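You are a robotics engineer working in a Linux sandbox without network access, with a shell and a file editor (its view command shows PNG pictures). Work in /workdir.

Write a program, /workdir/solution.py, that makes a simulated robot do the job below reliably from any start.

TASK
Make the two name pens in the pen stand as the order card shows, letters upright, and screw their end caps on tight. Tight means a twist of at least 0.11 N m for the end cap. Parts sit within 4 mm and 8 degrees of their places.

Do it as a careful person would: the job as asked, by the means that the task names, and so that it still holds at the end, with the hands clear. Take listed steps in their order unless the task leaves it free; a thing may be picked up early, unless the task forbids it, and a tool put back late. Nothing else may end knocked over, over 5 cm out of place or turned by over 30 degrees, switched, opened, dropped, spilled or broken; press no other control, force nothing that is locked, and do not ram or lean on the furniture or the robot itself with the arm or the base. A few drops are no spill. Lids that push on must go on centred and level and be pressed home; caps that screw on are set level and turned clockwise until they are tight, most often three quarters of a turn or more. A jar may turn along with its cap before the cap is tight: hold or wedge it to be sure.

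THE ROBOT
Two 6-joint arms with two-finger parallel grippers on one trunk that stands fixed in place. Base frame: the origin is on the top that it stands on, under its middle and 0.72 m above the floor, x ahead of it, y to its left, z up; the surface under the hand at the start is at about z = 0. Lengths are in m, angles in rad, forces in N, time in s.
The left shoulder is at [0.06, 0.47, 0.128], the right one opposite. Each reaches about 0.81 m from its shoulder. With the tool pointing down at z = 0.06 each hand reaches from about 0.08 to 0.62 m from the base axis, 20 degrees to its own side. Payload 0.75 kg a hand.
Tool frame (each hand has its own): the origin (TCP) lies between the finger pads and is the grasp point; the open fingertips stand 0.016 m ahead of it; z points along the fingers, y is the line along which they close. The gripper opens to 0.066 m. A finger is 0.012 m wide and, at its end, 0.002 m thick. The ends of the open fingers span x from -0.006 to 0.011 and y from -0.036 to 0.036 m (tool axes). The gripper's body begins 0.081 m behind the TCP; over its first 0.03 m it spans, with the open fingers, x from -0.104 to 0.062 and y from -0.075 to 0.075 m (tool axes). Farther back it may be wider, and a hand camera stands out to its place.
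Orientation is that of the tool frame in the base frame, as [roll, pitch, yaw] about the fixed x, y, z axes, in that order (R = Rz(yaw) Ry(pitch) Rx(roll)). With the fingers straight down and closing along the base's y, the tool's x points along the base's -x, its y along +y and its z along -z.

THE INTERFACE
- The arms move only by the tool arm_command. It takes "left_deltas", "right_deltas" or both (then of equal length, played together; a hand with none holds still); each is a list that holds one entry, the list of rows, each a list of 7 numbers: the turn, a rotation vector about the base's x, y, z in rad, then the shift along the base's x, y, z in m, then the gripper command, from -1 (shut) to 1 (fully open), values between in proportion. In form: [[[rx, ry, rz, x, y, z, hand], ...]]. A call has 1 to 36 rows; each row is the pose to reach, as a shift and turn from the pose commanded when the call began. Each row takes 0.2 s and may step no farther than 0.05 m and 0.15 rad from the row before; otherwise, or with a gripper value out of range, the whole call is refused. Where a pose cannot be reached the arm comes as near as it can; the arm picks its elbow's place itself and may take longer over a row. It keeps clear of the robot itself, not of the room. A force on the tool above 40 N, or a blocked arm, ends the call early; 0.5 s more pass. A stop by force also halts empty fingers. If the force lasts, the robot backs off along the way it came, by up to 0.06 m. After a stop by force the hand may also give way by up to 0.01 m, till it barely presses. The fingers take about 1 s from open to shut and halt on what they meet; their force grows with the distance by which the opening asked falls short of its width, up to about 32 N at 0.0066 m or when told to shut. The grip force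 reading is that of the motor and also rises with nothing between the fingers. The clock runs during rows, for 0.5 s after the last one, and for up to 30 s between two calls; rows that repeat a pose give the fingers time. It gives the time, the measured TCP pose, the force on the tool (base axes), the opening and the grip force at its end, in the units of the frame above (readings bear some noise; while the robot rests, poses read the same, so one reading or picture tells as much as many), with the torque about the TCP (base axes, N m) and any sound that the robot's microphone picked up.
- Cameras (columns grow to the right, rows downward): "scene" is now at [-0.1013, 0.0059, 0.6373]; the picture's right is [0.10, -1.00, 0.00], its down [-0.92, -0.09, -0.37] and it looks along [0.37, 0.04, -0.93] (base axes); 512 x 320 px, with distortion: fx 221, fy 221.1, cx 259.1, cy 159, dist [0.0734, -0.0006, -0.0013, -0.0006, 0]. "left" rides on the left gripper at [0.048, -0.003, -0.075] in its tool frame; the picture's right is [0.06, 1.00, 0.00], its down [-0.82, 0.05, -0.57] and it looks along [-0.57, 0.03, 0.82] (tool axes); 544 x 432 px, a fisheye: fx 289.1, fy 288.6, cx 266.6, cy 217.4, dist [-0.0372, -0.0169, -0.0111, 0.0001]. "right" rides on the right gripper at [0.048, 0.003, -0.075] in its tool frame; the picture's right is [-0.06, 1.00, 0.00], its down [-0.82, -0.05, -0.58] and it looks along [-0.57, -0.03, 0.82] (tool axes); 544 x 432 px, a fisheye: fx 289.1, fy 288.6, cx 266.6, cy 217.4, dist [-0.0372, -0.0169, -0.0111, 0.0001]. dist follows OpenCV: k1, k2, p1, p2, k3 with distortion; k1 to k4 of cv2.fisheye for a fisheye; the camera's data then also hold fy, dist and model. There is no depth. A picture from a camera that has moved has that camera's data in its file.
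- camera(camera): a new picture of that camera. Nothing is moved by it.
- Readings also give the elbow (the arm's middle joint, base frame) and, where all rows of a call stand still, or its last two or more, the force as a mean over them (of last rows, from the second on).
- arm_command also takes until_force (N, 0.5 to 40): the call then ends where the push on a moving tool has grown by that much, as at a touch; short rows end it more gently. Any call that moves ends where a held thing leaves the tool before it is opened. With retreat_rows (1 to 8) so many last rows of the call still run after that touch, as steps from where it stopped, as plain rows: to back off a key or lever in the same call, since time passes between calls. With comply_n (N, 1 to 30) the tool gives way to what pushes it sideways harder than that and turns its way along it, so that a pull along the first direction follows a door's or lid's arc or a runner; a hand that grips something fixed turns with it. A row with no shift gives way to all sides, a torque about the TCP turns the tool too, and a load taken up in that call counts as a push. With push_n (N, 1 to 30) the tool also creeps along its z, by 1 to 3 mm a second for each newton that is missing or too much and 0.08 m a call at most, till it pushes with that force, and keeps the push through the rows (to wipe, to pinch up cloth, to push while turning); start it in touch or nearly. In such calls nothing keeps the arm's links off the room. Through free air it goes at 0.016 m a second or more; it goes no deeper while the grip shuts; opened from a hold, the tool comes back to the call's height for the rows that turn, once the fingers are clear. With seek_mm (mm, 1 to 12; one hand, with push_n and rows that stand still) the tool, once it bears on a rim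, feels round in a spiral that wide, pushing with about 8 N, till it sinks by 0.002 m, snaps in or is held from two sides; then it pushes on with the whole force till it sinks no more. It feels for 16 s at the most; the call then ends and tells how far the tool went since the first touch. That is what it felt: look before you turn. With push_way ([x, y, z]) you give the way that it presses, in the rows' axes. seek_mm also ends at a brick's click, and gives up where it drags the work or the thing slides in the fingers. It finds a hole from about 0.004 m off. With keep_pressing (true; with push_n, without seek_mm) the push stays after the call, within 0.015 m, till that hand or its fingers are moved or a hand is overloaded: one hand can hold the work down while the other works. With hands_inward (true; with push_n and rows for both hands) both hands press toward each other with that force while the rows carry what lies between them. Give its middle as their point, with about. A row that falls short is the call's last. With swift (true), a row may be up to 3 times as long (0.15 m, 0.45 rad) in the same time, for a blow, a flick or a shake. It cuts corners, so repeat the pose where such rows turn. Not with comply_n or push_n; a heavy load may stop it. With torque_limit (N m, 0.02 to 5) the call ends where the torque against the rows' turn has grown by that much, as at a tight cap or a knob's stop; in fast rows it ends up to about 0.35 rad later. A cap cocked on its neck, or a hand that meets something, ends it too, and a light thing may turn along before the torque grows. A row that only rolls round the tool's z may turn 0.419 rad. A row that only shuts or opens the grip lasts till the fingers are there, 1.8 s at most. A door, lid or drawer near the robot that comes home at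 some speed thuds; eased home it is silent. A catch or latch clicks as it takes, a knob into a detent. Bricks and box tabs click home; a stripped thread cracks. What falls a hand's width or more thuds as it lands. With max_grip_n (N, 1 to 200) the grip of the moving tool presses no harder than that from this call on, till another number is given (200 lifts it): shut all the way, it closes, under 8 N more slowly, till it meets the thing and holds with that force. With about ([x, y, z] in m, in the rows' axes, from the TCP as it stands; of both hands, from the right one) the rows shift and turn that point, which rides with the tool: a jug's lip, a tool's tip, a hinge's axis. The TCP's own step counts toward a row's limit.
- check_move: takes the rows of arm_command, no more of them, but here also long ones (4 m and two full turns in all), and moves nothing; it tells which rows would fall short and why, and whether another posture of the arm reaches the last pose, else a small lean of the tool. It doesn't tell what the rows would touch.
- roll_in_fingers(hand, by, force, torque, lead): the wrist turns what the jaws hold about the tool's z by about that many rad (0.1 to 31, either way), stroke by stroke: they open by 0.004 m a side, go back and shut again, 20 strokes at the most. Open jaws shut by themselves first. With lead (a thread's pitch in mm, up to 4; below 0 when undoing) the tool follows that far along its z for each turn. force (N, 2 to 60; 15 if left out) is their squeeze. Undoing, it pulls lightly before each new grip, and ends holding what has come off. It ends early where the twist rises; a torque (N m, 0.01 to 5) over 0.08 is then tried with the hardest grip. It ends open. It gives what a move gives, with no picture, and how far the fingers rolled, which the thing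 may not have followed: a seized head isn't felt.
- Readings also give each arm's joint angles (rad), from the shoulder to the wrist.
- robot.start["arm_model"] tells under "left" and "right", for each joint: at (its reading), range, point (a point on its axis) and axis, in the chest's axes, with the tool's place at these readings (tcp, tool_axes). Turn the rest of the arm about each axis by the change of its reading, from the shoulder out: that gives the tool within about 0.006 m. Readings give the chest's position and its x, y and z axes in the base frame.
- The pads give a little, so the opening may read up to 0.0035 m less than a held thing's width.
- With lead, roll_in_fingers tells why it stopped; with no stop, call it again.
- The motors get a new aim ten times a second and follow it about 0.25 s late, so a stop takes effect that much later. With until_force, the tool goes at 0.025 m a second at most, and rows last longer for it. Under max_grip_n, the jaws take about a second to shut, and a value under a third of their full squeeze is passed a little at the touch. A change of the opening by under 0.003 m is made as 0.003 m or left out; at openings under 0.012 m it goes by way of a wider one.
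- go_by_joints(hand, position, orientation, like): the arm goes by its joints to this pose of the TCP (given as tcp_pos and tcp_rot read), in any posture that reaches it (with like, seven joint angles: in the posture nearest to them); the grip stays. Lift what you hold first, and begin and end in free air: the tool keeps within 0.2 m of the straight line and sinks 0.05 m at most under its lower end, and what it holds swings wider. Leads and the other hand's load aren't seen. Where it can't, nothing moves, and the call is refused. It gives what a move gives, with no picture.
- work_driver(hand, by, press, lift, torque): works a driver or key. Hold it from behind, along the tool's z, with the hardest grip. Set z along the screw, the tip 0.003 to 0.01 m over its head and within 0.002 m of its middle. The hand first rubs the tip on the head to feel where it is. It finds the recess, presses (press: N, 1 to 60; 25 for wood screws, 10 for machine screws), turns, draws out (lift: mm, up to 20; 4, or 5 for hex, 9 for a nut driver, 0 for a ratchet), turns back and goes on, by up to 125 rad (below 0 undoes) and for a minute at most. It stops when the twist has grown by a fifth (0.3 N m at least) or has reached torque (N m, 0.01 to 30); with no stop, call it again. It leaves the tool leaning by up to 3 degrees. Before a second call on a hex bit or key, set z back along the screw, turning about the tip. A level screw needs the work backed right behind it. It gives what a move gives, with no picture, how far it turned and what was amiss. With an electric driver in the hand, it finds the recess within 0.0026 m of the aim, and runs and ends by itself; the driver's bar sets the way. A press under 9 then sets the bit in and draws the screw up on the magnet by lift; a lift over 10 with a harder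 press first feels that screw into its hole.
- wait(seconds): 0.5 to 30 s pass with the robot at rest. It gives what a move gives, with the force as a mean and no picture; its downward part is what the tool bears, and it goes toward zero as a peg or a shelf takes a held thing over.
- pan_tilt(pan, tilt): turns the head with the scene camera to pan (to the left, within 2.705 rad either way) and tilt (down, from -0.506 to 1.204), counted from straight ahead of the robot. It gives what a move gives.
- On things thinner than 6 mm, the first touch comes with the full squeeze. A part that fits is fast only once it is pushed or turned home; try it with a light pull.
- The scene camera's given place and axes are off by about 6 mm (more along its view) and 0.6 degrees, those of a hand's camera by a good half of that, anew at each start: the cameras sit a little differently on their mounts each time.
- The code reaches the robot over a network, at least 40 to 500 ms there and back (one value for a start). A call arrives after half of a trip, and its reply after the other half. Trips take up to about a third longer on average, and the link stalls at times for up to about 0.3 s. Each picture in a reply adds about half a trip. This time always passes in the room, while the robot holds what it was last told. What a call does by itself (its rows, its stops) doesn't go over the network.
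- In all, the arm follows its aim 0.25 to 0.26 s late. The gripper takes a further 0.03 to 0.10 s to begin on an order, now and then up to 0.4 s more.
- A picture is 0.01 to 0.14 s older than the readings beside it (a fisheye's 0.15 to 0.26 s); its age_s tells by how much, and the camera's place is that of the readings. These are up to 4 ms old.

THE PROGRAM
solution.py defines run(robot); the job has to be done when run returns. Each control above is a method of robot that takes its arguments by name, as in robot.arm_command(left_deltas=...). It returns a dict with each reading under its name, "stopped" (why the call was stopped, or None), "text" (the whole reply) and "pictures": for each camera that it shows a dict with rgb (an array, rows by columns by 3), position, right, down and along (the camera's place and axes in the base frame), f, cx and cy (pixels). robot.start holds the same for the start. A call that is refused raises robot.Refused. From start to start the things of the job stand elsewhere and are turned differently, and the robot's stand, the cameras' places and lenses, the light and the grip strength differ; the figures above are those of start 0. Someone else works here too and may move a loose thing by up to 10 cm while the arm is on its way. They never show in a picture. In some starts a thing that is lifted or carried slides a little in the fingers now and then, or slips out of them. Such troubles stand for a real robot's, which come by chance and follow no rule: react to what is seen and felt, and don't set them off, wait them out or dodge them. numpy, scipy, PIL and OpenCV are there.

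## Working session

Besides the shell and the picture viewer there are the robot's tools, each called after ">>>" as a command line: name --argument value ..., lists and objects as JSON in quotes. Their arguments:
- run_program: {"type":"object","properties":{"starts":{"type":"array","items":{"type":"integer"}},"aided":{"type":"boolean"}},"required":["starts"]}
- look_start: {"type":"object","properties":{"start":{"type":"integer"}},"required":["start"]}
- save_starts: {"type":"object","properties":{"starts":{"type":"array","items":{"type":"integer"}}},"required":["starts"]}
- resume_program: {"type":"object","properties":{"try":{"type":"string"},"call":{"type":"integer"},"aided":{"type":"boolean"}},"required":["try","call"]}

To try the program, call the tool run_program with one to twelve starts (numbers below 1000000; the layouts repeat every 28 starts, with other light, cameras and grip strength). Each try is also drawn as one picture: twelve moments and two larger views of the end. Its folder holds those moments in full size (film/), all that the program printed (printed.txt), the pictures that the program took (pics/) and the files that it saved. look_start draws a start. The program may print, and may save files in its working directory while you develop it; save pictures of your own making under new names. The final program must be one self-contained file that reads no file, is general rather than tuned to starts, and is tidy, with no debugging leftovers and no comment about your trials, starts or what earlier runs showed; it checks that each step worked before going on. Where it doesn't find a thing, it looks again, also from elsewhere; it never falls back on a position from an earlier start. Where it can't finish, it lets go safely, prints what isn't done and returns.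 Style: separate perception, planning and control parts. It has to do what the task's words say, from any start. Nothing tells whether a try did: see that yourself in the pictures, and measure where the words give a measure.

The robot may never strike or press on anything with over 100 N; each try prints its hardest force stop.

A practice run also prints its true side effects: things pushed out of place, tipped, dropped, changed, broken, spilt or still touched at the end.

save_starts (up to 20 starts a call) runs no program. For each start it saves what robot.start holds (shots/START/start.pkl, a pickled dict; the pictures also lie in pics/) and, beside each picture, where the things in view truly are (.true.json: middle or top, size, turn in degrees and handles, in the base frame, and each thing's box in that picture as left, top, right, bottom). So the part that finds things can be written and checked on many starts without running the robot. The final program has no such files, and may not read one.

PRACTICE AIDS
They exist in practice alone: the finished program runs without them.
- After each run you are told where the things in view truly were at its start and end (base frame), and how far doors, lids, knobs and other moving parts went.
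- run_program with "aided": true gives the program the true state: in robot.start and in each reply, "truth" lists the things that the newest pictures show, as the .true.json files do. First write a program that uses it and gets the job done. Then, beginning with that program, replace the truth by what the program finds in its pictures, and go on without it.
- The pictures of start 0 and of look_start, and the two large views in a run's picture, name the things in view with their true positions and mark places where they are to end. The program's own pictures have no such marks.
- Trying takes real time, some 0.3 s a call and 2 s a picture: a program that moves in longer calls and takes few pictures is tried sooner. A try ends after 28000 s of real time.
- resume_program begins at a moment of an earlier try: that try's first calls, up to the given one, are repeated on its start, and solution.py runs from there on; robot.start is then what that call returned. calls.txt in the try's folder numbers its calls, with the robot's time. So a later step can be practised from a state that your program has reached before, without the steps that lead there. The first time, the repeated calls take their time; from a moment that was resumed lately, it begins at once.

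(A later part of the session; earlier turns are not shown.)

>>> run_program --starts '[76,77,78,79,80,82,83,84,85,87,88,89]'

```text
start 76: the program ran to its end; ended at 1410 s after 931 calls; force stops 0; side effects: none; picture: runs/063_start76/film.png
truly, at the start (base frame, m): teal pen middle [0.318, -0.343, 0.006], turned -179.0 degrees; letter bead middle [0.196, 0.096, 0.008], turned 113.0 degrees; letter bead middle [0.194, -0.084, 0.008], turned -93.0 degrees; letter bead middle [0.19, 0.049, 0.008], turned -119.0 degrees; letter bead middle [0.176, -0.216, 0.008], turned 43.0 degrees; letter bead middle [0.315, 0.011, 0.008], turned 148.0 degrees; letter bead middle [0.215, 0.196, 0.008], turned -127.0 degrees; pink round bead middle [0.131, -0.045, 0.007], turned 57.0 degrees; purple pen middle [0.366, -0.39, 0.006], turned 172.0 degrees; yellow round bead middle [0.385, -0.155, 0.011], turned -94.0 degrees; letter bead middle [0.323, 0.199, 0.008], turned 115.0 degrees; letter bead middle [0.133, 0.31, 0.008], turned 24.0 degrees; letter bead middle [0.232, 0.06, 0.008], turned -15.0 degrees; letter bead middle [0.442, -0.217, 0.008], turned -29.0 degrees; yellow round bead middle [0.387, 0.006, 0.011], turned 54.0 degrees; end cap middle [0.212, -0.303, 0.007], turned 47.0 degrees
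truly, at the end (base frame, m): teal pen middle [0.271, -0.057, 0.099], turned 107.0 degrees; letter bead middle [0.272, -0.059, 0.151], turned -20.0 degrees; letter bead middle [0.271, -0.058, 0.106], turned -108.0 degrees; letter bead middle [0.272, -0.058, 0.136], turned 70.0 degrees; letter bead middle [0.271, -0.058, 0.121], turned 72.0 degrees; letter bead middle [0.271, -0.057, 0.091], turned 162.0 degrees; letter bead middle [0.272, -0.06, 0.166], turned 69.0 degrees; pink round bead middle [0.272, -0.06, 0.181], turned 130.0 degrees; purple pen middle [0.272, -0.145, 0.099], turned -91.0 degrees; yellow round bead middle [0.272, -0.145, 0.095], turned -180.0 degrees; letter bead middle [0.273, -0.145, 0.113], turned 156.0 degrees; letter bead middle [0.274, -0.145, 0.143], turned -26.0 degrees; letter bead middle [0.274, -0.145, 0.128], turned -114.0 degrees; letter bead middle [0.274, -0.145, 0.158], turned 64.0 degrees; yellow round bead middle [0.275, -0.146, 0.177], turned 38.0 degrees; end cap middle [0.276, -0.146, 0.196], turned 130.0 degrees

start 77: the program ran to its end; ended at 1021 s after 715 calls; force stops 0; side effects: none; picture: runs/063_start77/film.png
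truly, at the start (base frame, m): teal pen middle [0.313, -0.149, 0.006], turned -177.0 degrees; letter bead middle [0.344, 0.085, 0.008], turned -12.0 degrees; letter bead middle [0.339, 0.135, 0.008], turned -92.0 degrees; letter bead middle [0.378, 0.402, 0.008], turned 113.0 degrees; letter bead middle [0.103, 0.045, 0.008], turned -78.0 degrees; letter bead middle [0.192, 0.398, 0.008], turned -11.0 degrees; letter bead middle [0.328, 0.312, 0.008], turned 7.0 degrees; pink round bead middle [0.262, 0.231, 0.007], turned 175.0 degrees; purple pen middle [0.407, -0.11, 0.006], turned -179.0 degrees; yellow round bead middle [0.116, -0.257, 0.011], turned -86.0 degrees; letter bead middle [0.296, 0.404, 0.008], turned 131.0 degrees; letter bead middle [0.312, 0.543, 0.008], turned -15.0 degrees; letter bead middle [0.402, 0.174, 0.008], turned 93.0 degrees; letter bead middle [0.18, 0.275, 0.008], turned 88.0 degrees; yellow round bead middle [0.185, 0.153, 0.011], turned -32.0 degrees; end cap middle [0.207, -0.08, 0.007], turned -120.0 degrees
truly, at the end (base frame, m): teal pen middle [0.273, 0.146, 0.099], turned 147.0 degrees; letter bead middle [0.274, 0.147, 0.121], turned -121.0 degrees; letter bead middle [0.274, 0.147, 0.136], turned -34.0 degrees; letter bead middle [0.275, 0.147, 0.151], turned 56.0 degrees; letter bead middle [0.276, 0.147, 0.166], turned 147.0 degrees; pink round bead middle [0.276, 0.147, 0.181], turned -124.0 degrees; purple pen middle [0.273, 0.054, 0.099], turned -87.0 degrees; yellow round bead middle [0.273, 0.054, 0.095], turned -180.0 degrees; letter bead middle [0.275, 0.054, 0.128], turned 90.0 degrees; letter bead middle [0.454, 0.185, 0.008], turned 94.0 degrees; letter bead middle [0.18, 0.275, 0.008], turned 88.0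 degrees; yellow round bead middle [0.185, 0.153, 0.011], turned -32.0 degrees; end cap middle [0.277, 0.147, 0.196], turned 158.0 degrees; end cap middle [0.22, -0.149, 0.007], turned -59.0 degrees
Trouble with the purple pen: the letter bead is not where it was
Trouble with the purple pen: the letter bead is not where it was
Trouble with the purple pen: the letter bead is not where it was
Trouble with the purple pen: the letter bead is not where it was
Trouble with the purple pen: the letter bead is not where it was
Trouble with the purple pen: the letter bead is not where it was
Not done on the purple pen: letter bead O, letter bead S, yellow bead, end cap, tightening the cap

start 78: the program ran to its end; ended at 1470 s after 892 calls; force stops 0; side effects: none; picture: runs/063_start78/film.png
truly, at the start (base frame, m): teal pen middle [0.191, -0.128, 0.006], turned 160.0 degrees; letter bead middle [0.286, 0.499, 0.008], turned 119.0 degrees; letter bead middle [0.148, 0.076, 0.008], turned -78.0 degrees; letter bead middle [0.062, 0.204, 0.008], turned 47.0 degrees; letter bead middle [0.35, 0.063, 0.008], turned -143.0 degrees; letter bead middle [0.288, 0.29, 0.008], turned 100.0 degrees; letter bead middle [0.407, 0.09, 0.008], turned 154.0 degrees; pink round bead middle [0.443, 0.12, 0.007], turned -81.0 degrees; purple pen middle [0.34, -0.188, 0.006], turned 161.0 degrees; yellow round bead middle [0.103, -0.202, 0.011], turned 82.0 degrees; letter bead middle [0.354, 0.105, 0.008], turned -148.0 degrees; letter bead middle [0.282, 0.375, 0.008], turned -145.0 degrees; letter bead middle [0.139, 0.122, 0.008], turned 172.0 degrees; letter bead middle [0.243, 0.278, 0.008], turned 155.0 degrees; yellow round bead middle [0.494,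 -0.231, 0.011], turned -149.0 degrees; end cap middle [0.117, -0.116, 0.007], turned 39.0 degrees
truly, at the end (base frame, m): teal pen middle [0.271, 0.142, 0.099], turned -66.0 degrees; letter bead middle [0.272, 0.142, 0.091], turned -45.0 degrees; letter bead middle [0.272, 0.142, 0.106], turned -48.0 degrees; letter bead middle [0.272, 0.141, 0.121], turned -134.0 degrees; letter bead middle [0.272, 0.141, 0.136], turned 131.0 degrees; letter bead middle [0.273, 0.14, 0.151], turned -139.0 degrees; letter bead middle [0.273, 0.139, 0.166], turned 43.0 degrees; pink round bead middle [0.273, 0.138, 0.181], turned -122.0 degrees; purple pen middle [0.269, 0.058, 0.099], turned -127.0 degrees; yellow round bead middle [0.269, 0.058, 0.095], turned -73.0 degrees; letter bead middle [0.268, 0.058, 0.113], turned -34.0 degrees; letter bead middle [0.268, 0.06, 0.128], turned -34.0 degrees; letter bead middle [0.268, 0.06, 0.143], turned 146.0 degrees; letter bead middle [0.268, 0.06, 0.158], turned 56.0 degrees; yellow round bead middle [0.268, 0.061, 0.177], turned 155.0 degrees; end cap middle [0.267, 0.062, 0.196], turned -125.0 degrees

start 79: the program ran to its end; ended at 1191 s after 963 calls; force stops 0; side effects: none; picture: runs/063_start79/film.png
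truly, at the start (base frame, m): teal pen middle [0.245, -0.202, 0.006], turned -149.0 degrees; letter bead middle [0.197, 0.526, 0.008], turned -61.0 degrees; letter bead middle [0.316, 0.279, 0.008], turned 80.0 degrees; letter bead middle [0.036, 0.277, 0.008], turned -9.0 degrees; letter bead middle [0.323, -0.012, 0.008], turned 57.0 degrees; letter bead middle [0.255, 0.372, 0.008], turned 151.0 degrees; letter bead middle [0.415, 0.212, 0.008], turned -156.0 degrees; pink round bead middle [0.381, 0.066, 0.007], turned -93.0 degrees; purple pen middle [0.397, -0.107, 0.006], turned -157.0 degrees; yellow round bead middle [0.335, -0.356, 0.011], turned 173.0 degrees; letter bead middle [0.269, 0.256, 0.008], turned 37.0 degrees; letter bead middle [0.115, 0.171, 0.008], turned -107.0 degrees; letter bead middle [0.183, 0.093, 0.008], turned -142.0 degrees; letter bead middle [0.157, 0.168, 0.008], turned -166.0 degrees; yellow round bead middle [0.123, 0.074, 0.011], turned 68.0 degrees; end cap middle [0.14, -0.155, 0.007], turned 142.0 degrees
truly, at the end (base frame, m): teal pen middle [0.272, 0.147, 0.099], turned -158.0 degrees; letter bead middle [0.272, 0.146, 0.091], turned -68.0 degrees; letter bead middle [0.274, 0.148, 0.166], turned -158.0 degrees; pink round bead middle [0.275, 0.149, 0.181], turned -20.0 degrees; purple pen middle [0.27, 0.056, 0.099], turned -178.0 degrees; yellow round bead middle [0.271, 0.056, 0.095], turned -45.0 degrees; letter bead middle [0.27, 0.056, 0.113], turned -165.0 degrees; letter bead middle [0.271, 0.057, 0.143], turned -80.0 degrees; letter bead middle [0.271, 0.056, 0.128], turned -170.0 degrees; letter bead middle [0.271, 0.058, 0.158], turned -168.0 degrees; yellow round bead middle [0.271, 0.058, 0.177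], turned 4.0 degrees; end cap middle [0.275, 0.149, 0.196], turned 2.0 degrees; end cap middle [0.271, 0.057, 0.196], turned -174.0 degrees; sticky notes middle [0.67, -0.46, 0.005], turned -73.0 degrees

start 80: the program ran to its end; ended at 1170 s after 843 calls; force stops 0; side effects: none; picture: runs/063_start80/film.png
truly, at the start (base frame, m): teal pen middle [0.314, -0.146, 0.006], turned 180.0 degrees; letter bead middle [0.281, 0.411, 0.008], turned 48.0 degrees; letter bead middle [0.189, 0.086, 0.008], turned 4.0 degrees; letter bead middle [0.363, 0.127, 0.008], turned 149.0 degrees; letter bead middle [0.405, 0.217, 0.008], turned -37.0 degrees; letter bead middle [0.381, 0.261, 0.008], turned -4.0 degrees; letter bead middle [0.484, 0.305, 0.008], turned -74.0 degrees; pink round bead middle [0.375, -0.074, 0.007], turned -146.0 degrees; purple pen middle [0.432, -0.169, 0.006], turned -170.0 degrees; yellow round bead middle [0.148, -0.209, 0.011], turned -160.0 degrees; letter bead middle [0.151, 0.136, 0.008], turned 136.0 degrees; letter bead middle [0.289, 0.484, 0.008], turned -49.0 degrees; letter bead middle [0.112, 0.097, 0.008], turned -89.0 degrees; letter bead middle [0.35, 0.055, 0.008], turned 162.0 degrees; yellow round bead middle [0.067, 0.065, 0.011], turned 107.0 degrees; end cap middle [0.192, -0.175, 0.007], turned 29.0 degrees
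truly, at the end (base frame, m): teal pen middle [0.27, 0.146, 0.099], turned 148.0 degrees; letter bead middle [0.271, 0.146, 0.091], turned 62.0 degrees; letter bead middle [0.27, 0.147, 0.106], turned -127.0 degrees; letter bead middle [0.27, 0.148, 0.136], turned 148.0 degrees; letter bead middle [0.27, 0.148, 0.151], turned 149.0 degrees; letter bead middle [0.27, 0.148, 0.166], turned -32.0 degrees; pink round bead middle [0.27, 0.148, 0.181], turned 154.0 degrees; purple pen middle [0.27, 0.053, 0.099], turned -178.0 degrees; yellow round bead middle [0.27, 0.053, 0.095], turned 64.0 degrees; letter bead middle [0.271, 0.052, 0.113], turned 123.0 degrees; letter bead middle [0.271, 0.052, 0.128], turned -147.0 degrees; letter bead middle [0.271, 0.051, 0.143], turned 132.0 degrees; letter bead middle [0.27, 0.05, 0.158], turned -52.0 degrees; yellow round bead middle [0.27, 0.05, 0.177], turned -79.0 degrees; end cap middle [0.27, 0.05, 0.196], turned -99.0 degrees; end cap middle [0.27, 0.148, 0.196], turned -130.0 degrees

start 82: the program ran to its end; ended at 1108 s after 834 calls; force stops 0; side effects: none; picture: runs/063_start82/film.png
truly, at the start (base frame, m): teal pen middle [0.257, -0.271, 0.006], turned -174.0 degrees; letter bead middle [0.238, 0.174, 0.008], turned -143.0 degrees; letter bead middle [0.137, 0.079, 0.008], turned 140.0 degrees; letter bead middle [0.126, 0.272, 0.008], turned -95.0 degrees; letter bead middle [0.177, 0.159, 0.008], turned 10.0 degrees; letter bead middle [0.269, 0.245, 0.008], turned 177.0 degrees; letter bead middle [0.033, 0.106, 0.008], turned 12.0 degrees; pink round bead middle [0.326, -0.403, 0.007], turned 23.0 degrees; purple pen middle [0.302, -0.27, 0.006], turned -178.0 degrees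; yellow round bead middle [0.468, -0.184, 0.011], turned -15.0 degrees; letter bead middle [0.15, -0.001, 0.008], turned -132.0 degrees; letter bead middle [0.224, 0.086, 0.008], turned 64.0 degrees; letter bead middle [0.402, 0.113, 0.008], turned 106.0 degrees; letter bead middle [0.087, 0.346, 0.008], turned -155.0 degrees; yellow round bead middle [0.137, -0.085, 0.011], turned 61.0 degrees; end cap middle [0.167, -0.251, 0.007], turned -50.0 degrees
truly, at the end (base frame, m): teal pen middle [0.219, -0.006, 0.099], turned -79.0 degrees; letter bead middle [0.219, -0.005, 0.091], turned -99.0 degrees; letter bead middle [0.219, -0.006, 0.106], turned 166.0 degrees; letter bead middle [0.219, -0.006, 0.136], turned -7.0 degrees; letter bead middle [0.219, -0.006, 0.121], turned 81.0 degrees; letter bead middle [0.219, -0.006, 0.151], turned -98.0 degrees; letter bead middle [0.218, -0.007, 0.166], turned 83.0 degrees; pink round bead middle [0.218, -0.007, 0.181], turned -105.0 degrees; purple pen middle [0.22, -0.094, 0.099], turned -78.0 degrees; yellow round bead middle [0.219, -0.093, 0.177], turned -108.0 degrees; letter bead middle [0.22, -0.093, 0.143], turned 84.0 degrees; letter bead middle [0.22, -0.093, 0.158], turned 171.0 degrees; yellow round bead middle [0.22, -0.094, 0.095], turned 88.0 degrees; end cap middle [0.219, -0.093, 0.196], turned 53.0 degrees; end cap middle [0.218, -0.007, 0.196], turned 63.0 degrees; succulent middle [0.62, 0.53, 0.053], turned -90.0 degrees

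start 83: the program ran to its end; ended at 1178 s after 884 calls; force stops 0; side effects: none; picture: runs/063_start83/film.png
truly, at the start (base frame, m): teal pen middle [0.268, -0.303, 0.006], turned 169.0 degrees; letter bead middle [0.434, 0.036, 0.008], turned 152.0 degrees; letter bead middle [0.344, -0.012, 0.008], turned -20.0 degrees; letter bead middle [0.037, 0.26, 0.008], turned -51.0 degrees; letter bead middle [0.442, 0.274, 0.008], turned -38.0 degrees; letter bead middle [0.319, 0.177, 0.008], turned -19.0 degrees; letter bead middle [0.178, -0.051, 0.008], turned 147.0 degrees; pink round bead middle [0.323, -0.124, 0.007], turned -98.0 degrees; purple pen middle [0.354, -0.281, 0.006], turned -167.0 degrees; yellow round bead middle [0.416, -0.216, 0.011], turned -96.0 degrees; letter bead middle [0.127, 0.178, 0.008], turned 34.0 degrees; letter bead middle [0.315, 0.078, 0.008], turned 55.0 degrees; letter bead middle [0.367, 0.353, 0.008], turned 37.0 degrees; letter bead middle [0.199, 0.001, 0.008], turned -54.0 degrees; yellow round bead middle [0.211, -0.229, 0.011], turned 176.0 degrees; end cap middle [0.131, -0.358, 0.007], turned 30.0 degrees
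truly, at the end (base frame, m): teal pen middle [0.27, -0.006, 0.099], turned 165.0 degrees; letter bead middle [0.27, -0.008, 0.151], turned 90.0 degrees; letter bead middle [0.271, -0.007, 0.106], turned 173.0 degrees; letter bead middle [0.271, -0.007, 0.136], turned 93.0 degrees; letter bead middle [0.271, -0.007, 0.121], turned 3.0 degrees; letter bead middle [0.27, -0.006, 0.091], turned 175.0 degrees; letter bead middle [0.27, -0.008, 0.166], turned 89.0 degrees; pink round bead middle [0.27, -0.008, 0.181], turned 55.0 degrees; purple pen middle [0.27, -0.093, 0.099], turned 113.0 degrees; yellow round bead middle [0.269, -0.093, 0.095], turned 25.0 degrees; letter bead middle [0.27, -0.092, 0.113], turned -89.0 degrees; letter bead middle [0.27, -0.092, 0.143], turned 90.0 degrees; letter bead middle [0.27, -0.092, 0.128], turned 92.0 degrees; letter bead middle [0.27, -0.091, 0.158], turned -8.0 degrees; yellow round bead middle [0.27, -0.09, 0.177], turned -132.0 degrees; end cap middle [0.27, -0.008, 0.196], turned 144.0 degrees
Trouble with the purple pen: the yellow bead is not where it was

start 84: the program ran to its end; ended at 1467 s after 819 calls; force stops 0; side effects: none; picture: runs/063_start84/film.png
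truly, at the start (base frame, m): teal pen middle [0.368, -0.226, 0.006], turned 173.0 degrees; letter bead middle [0.049, 0.136, 0.008], turned 105.0 degrees; letter bead middle [0.133, 0.189, 0.008], turned -135.0 degrees; letter bead middle [0.295, 0.088, 0.008], turned -47.0 degrees; letter bead middle [0.175, -0.178, 0.008], turned -177.0 degrees; letter bead middle [0.401, 0.13, 0.008], turned -148.0 degrees; letter bead middle [0.347, 0.007, 0.008], turned 174.0 degrees; pink round bead middle [0.201, -0.214, 0.007], turned 149.0 degrees; purple pen middle [0.273, -0.285, 0.006], turned -179.0 degrees; yellow round bead middle [0.308, -0.123, 0.011], turned -80.0 degrees; letter bead middle [0.323, 0.271, 0.008], turned -86.0 degrees; letter bead middle [0.051, 0.262, 0.008], turned -26.0 degrees; letter bead middle [0.301, 0.178, 0.008], turned -137.0 degrees; letter bead middle [0.182, 0.117, 0.008], turned 99.0 degrees; yellow round bead middle [-0.058, -0.122, 0.011], turned 151.0 degrees; end cap middle [0.039, -0.21, 0.007], turned -137.0 degrees
truly, at the end (base frame, m): teal pen middle [0.221, -0.005, 0.099], turned -76.0 degrees; letter bead middle [0.222, -0.004, 0.091], turned 166.0 degrees; letter bead middle [0.222, -0.005, 0.106], turned 76.0 degrees; letter bead middle [0.222, -0.004, 0.121], turned -17.0 degrees; letter bead middle [0.223, -0.004, 0.136], turned -17.0 degrees; letter bead middle [0.223, -0.004, 0.151], turned 73.0 degrees; letter bead middle [0.223, -0.004, 0.166], turned 74.0 degrees; pink round bead middle [0.223, -0.004, 0.181], turned -36.0 degrees; purple pen middle [0.221, -0.094, 0.099], turned -77.0 degrees; yellow round bead middle [0.222, -0.092, 0.177], turned -105.0 degrees; letter bead middle [0.222, -0.093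, 0.143], turned 75.0 degrees; letter bead middle [0.222, -0.093, 0.158], turned 75.0 degrees; yellow round bead middle [0.221, -0.094, 0.095], turned -100.0 degrees; end cap middle [0.222, -0.092, 0.196], turned -76.0 degrees; end cap middle [0.223, -0.004, 0.196], turned -81.0 degrees; succulent middle [0.62, 0.53, 0.053], turned -90.0 degrees

start 85: the program ran to its end; ended at 1143 s after 856 calls; force stops 0; side effects: none; picture: runs/063_start85/film.png
truly, at the start (base frame, m): teal pen middle [0.244, -0.199, 0.006], turned -158.0 degrees; letter bead middle [0.21, -0.037, 0.008], turned -32.0 degrees; letter bead middle [0.387, 0.169, 0.008], turned -5.0 degrees; letter bead middle [0.224, 0.273, 0.008], turned -66.0 degrees; letter bead middle [0.187, 0.24, 0.008], turned -58.0 degrees; letter bead middle [0.107, 0.281, 0.008], turned 12.0 degrees; letter bead middle [0.302, 0.225, 0.008], turned 51.0 degrees; pink round bead middle [0.372, -0.062, 0.007], turned -135.0 degrees; purple pen middle [0.349, -0.314, 0.006], turned -162.0 degrees; yellow round bead middle [0.13, -0.085, 0.011], turned 174.0 degrees; letter bead middle [0.39, 0.004, 0.008], turned -59.0 degrees; letter bead middle [0.112, 0.019, 0.008], turned 10.0 degrees; letter bead middle [0.104, 0.199, 0.008], turned 16.0 degrees; letter bead middle [0.092, -0.041, 0.008], turned -58.0 degrees; yellow round bead middle [0.528, -0.238, 0.011], turned -158.0 degrees; end cap middle [0.088, -0.252, 0.007], turned -42.0 degrees
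truly, at the end (base frame, m): teal pen middle [0.269, 0.044, 0.099], turned 133.0 degrees; letter bead middle [0.269, 0.045, 0.151], turned -113.0 degrees; letter bead middle [0.269, 0.044, 0.106], turned -160.0 degrees; letter bead middle [0.269, 0.044, 0.136], turned -25.0 degrees; letter bead middle [0.269, 0.044, 0.121], turned 157.0 degrees; letter bead middle [0.269, 0.044, 0.091], turned -28.0 degrees; letter bead middle [0.269, 0.045, 0.166], turned -112.0 degrees; pink round bead middle [0.269, 0.045, 0.181], turned -104.0 degrees; purple pen middle [0.27, -0.047, 0.099], turned 112.0 degrees; yellow round bead middle [0.27, -0.047, 0.095], turned 90.0 degrees; letter bead middle [0.27, -0.047, 0.113], turned -81.0 degrees; letter bead middle [0.27, -0.048, 0.128], turned -81.0 degrees; letter bead middle [0.27, -0.048, 0.143], turned -83.0 degrees; letter bead middle [0.27, -0.049, 0.158], turned -170.0 degrees; yellow round bead middle [0.269, -0.05, 0.177], turned -51.0 degrees; end cap middle [0.269, -0.05, 0.196], turned 54.0 degrees

start 87: the program ran to its end; ended at 1408 s after 1048 calls; force stops 0; side effects: none; picture: runs/063_start87/film.png
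truly, at the start (base frame, m): teal pen middle [0.16, -0.124, 0.006], turned 158.0 degrees; letter bead middle [0.197, 0.517, 0.008], turned 28.0 degrees; letter bead middle [0.366, 0.292, 0.008], turned 151.0 degrees; letter bead middle [0.416, 0.495, 0.008], turned 88.0 degrees; letter bead middle [0.329, 0.127, 0.008], turned -16.0 degrees; letter bead middle [0.106, 0.342, 0.008], turned 19.0 degrees; letter bead middle [0.131, 0.044, 0.008], turned 68.0 degrees; pink round bead middle [0.031, -0.211, 0.007], turned 7.0 degrees; purple pen middle [0.282, -0.136, 0.006], turned 173.0 degrees; yellow round bead middle [0.196, -0.281, 0.011], turned -52.0 degrees; letter bead middle [0.324, 0.288, 0.008], turned 96.0 degrees; letter bead middle [0.105, 0.09, 0.008], turned 17.0 degrees; letter bead middle [0.071, 0.285, 0.008], turned -16.0 degrees; letter bead middle [0.289, 0.11, 0.008], turned -54.0 degrees; yellow round bead middle [0.055, -0.071, 0.011], turned -103.0 degrees; end cap middle [0.152, -0.286, 0.007], turned -67.0 degrees
truly, at the end (base frame, m): teal pen middle [0.22, 0.147, 0.099], turned -122.0 degrees; letter bead middle [0.219, 0.147, 0.091], turned 59.0 degrees; letter bead middle [0.219, 0.148, 0.106], turned 59.0 degrees; letter bead middle [0.219, 0.148, 0.121], turned 54.0 degrees; letter bead middle [0.219, 0.149, 0.136], turned -36.0 degrees; letter bead middle [0.219, 0.15, 0.151], turned 146.0 degrees; letter bead middle [0.219, 0.15, 0.166], turned 149.0 degrees; pink round bead middle [0.219, 0.151, 0.181], turned -174.0 degrees; purple pen middle [0.221, 0.057, 0.099], turned -107.0 degrees; yellow round bead middle [0.221, 0.057, 0.095], turned 176.0 degrees; letter bead middle [0.222, 0.058, 0.113], turned -2.0 degrees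; letter bead middle [0.222, 0.058, 0.128], turned -90.0 degrees; letter bead middle [0.222, 0.059, 0.143], turned -88.0 degrees; letter bead middle [0.222, 0.059, 0.158], turned 93.0 degrees; yellow round bead middle [0.222, 0.06, 0.177], turned -132.0 degrees; end cap middle [0.222, 0.06, 0.196], turned -42.0 degrees

start 88: the program ran to its end; ended at 1168 s after 857 calls; force stops 0; side effects: none; picture: runs/063_start88/film.png
truly, at the start (base frame, m): teal pen middle [0.248, -0.245, 0.006], turned 170.0 degrees; letter bead middle [0.121, 0.101, 0.008], turned 24.0 degrees; letter bead middle [0.393, 0.076, 0.008], turned -20.0 degrees; letter bead middle [0.012, 0.178, 0.008], turned 119.0 degrees; letter bead middle [0.116, 0.044, 0.008], turned 71.0 degrees; letter bead middle [0.216, 0.448, 0.008], turned 130.0 degrees; letter bead middle [0.398, -0.174, 0.008], turned -142.0 degrees; pink round bead middle [0.257, 0.132, 0.007], turned -130.0 degrees; purple pen middle [0.332, -0.265, 0.006], turned 171.0 degrees; yellow round bead middle [0.377, 0.024, 0.011], turned 40.0 degrees; letter bead middle [0.313, 0.354, 0.008], turned -69.0 degrees; letter bead middle [0.182, 0.334, 0.008], turned 176.0 degrees; letter bead middle [0.305, 0.229, 0.008], turned 179.0 degrees; letter bead middle [0.461, 0.115, 0.008], turned -110.0 degrees; yellow round bead middle [0.427, -0.24, 0.011], turned 167.0 degrees; end cap middle [0.164, -0.065, 0.007], turned -82.0 degrees
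truly, at the end (base frame, m): teal pen middle [0.273, 0.046, 0.099], turned 143.0 degrees; letter bead middle [0.273, 0.046, 0.091], turned 90.0 degrees; letter bead middle [0.273, 0.046, 0.106], turned -11.0 degrees; letter bead middle [0.275, 0.046, 0.136], turned -12.0 degrees; letter bead middle [0.274, 0.046, 0.121], turned 169.0 degrees; letter bead middle [0.275, 0.046, 0.151], turned -102.0 degrees; letter bead middle [0.276, 0.047, 0.166], turned -12.0 degrees; pink round bead middle [0.276, 0.047, 0.181], turned -66.0 degrees; purple pen middle [0.269, -0.042, 0.099], turned -67.0 degrees; yellow round bead middle [0.267, -0.039, 0.177], turned 154.0 degrees; letter bead middle [0.268, -0.041, 0.113], turned 95.0 degrees; letter bead middle [0.267, -0.04, 0.143], turned 5.0 degrees; letter bead middle [0.268, -0.041, 0.128], turned 5.0 degrees; letter bead middle [0.267, -0.039, 0.158], turned -176.0 degrees; yellow round bead middle [0.268, -0.042, 0.095], turned -113.0 degrees; end cap middle [0.267, -0.038, 0.196], turned -130.0 degrees
Trouble with the purple pen: the yellow bead is not where it was

start 89: the program ran to its end; ended at 1135 s after 896 calls; force stops 0; side effects: none; picture: runs/063_start89/film.png
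truly, at the start (base frame, m): teal pen middle [0.195, -0.182, 0.006], turned 179.0 degrees; letter bead middle [0.275, 0.442, 0.008], turned -138.0 degrees; letter bead middle [0.245, 0.177, 0.008], turned -145.0 degrees; letter bead middle [0.184, 0.285, 0.008], turned -165.0 degrees; letter bead middle [0.479, 0.311, 0.008], turned 133.0 degrees; letter bead middle [0.448, 0.081, 0.008], turned 51.0 degrees; letter bead middle [0.425, 0.01, 0.008], turned 116.0 degrees; pink round bead middle [0.123, -0.364, 0.007], turned 38.0 degrees; purple pen middle [0.291, -0.23, 0.006], turned -179.0 degrees; yellow round bead middle [0.4, -0.148, 0.011], turned 112.0 degrees; letter bead middle [0.361, 0.165, 0.008], turned 141.0 degrees; letter bead middle [0.127, 0.14, 0.008], turned -49.0 degrees; letter bead middle [0.133, 0.212, 0.008], turned 179.0 degrees; letter bead middle [0.37, 0.036, 0.008], turned 20.0 degrees; yellow round bead middle [0.349, -0.076, 0.011], turned 15.0 degrees; end cap middle [0.14, -0.008, 0.007], turned 78.0 degrees
truly, at the end (base frame, m): teal pen middle [0.273, 0.097, 0.099], turned 142.0 degrees; letter bead middle [0.276, 0.098, 0.151], turned -121.0 degrees; letter bead middle [0.274, 0.097, 0.106], turned -129.0 degrees; letter bead middle [0.275, 0.097, 0.121], turned -122.0 degrees; letter bead middle [0.275, 0.097, 0.136], turned -35.0 degrees; letter bead middle [0.273, 0.097, 0.091], turned -24.0 degrees; letter bead middle [0.277, 0.098, 0.166], turned 62.0 degrees; pink round bead middle [0.278, 0.098, 0.181], turned 70.0 degrees; purple pen middle [0.266, 0.006, 0.099], turned 156.0 degrees; yellow round bead middle [0.267, 0.007, 0.095], turned -137.0 degrees; letter bead middle [0.266, 0.007, 0.113], turned -87.0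 degrees; letter bead middle [0.265, 0.007, 0.128], turned 3.0 degrees; letter bead middle [0.264, 0.007, 0.143], turned -87.0 degrees; letter bead middle [0.263, 0.008, 0.158], turned 3.0 degrees; yellow round bead middle [0.262, 0.008, 0.176], turned -49.0 degrees; end cap middle [0.278, 0.099, 0.196], turned 39.0 degrees
```

```bash
cd /workdir && cp solution.py old/final_063.py && ls runs/063_start77 && ls runs/063_start77/pics | wc -l && ls runs/063_start77/pics | tail -6 && tail -32 runs/063_start77/calls.txt | cut -c1-150
```

```text
calls.txt
film
film.png
pics
printed.txt
solution.py
376
756_left.json
756_left.png
758_left.json
758_left.png
762_left.json
762_left.png
684 974.9 s go_by_joints
685 975.0 s camera
686 976.3 s arm_command
687 976.4 s camera
688 977.8 s arm_command
689 979.0 s arm_command
690 980.2 s arm_command
691 981.4 s arm_command
692 981.5 s camera
693 983.0 s arm_command
694 985.2 s arm_command
695 986.0 s go_by_joints
696 986.1 s camera
697 990.4 s arm_command
698 991.2 s go_by_joints
699 991.3 s camera
700 999.2 s arm_command
701 1002.2 s arm_command
702 1003.1 s go_by_joints
703 1003.2 s camera
704 1009.8 s arm_command
705 1010.6 s go_by_joints
706 1010.7 s camera
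707 1012.0 s arm_command
708 1012.1 s camera
709 1013.2 s arm_command
710 1014.4 s arm_command
711 1015.6 s arm_command
712 1015.7 s camera
713 1017.2 s arm_command
714 1020.3 s arm_command
715 1021.1 s go_by_joints
```

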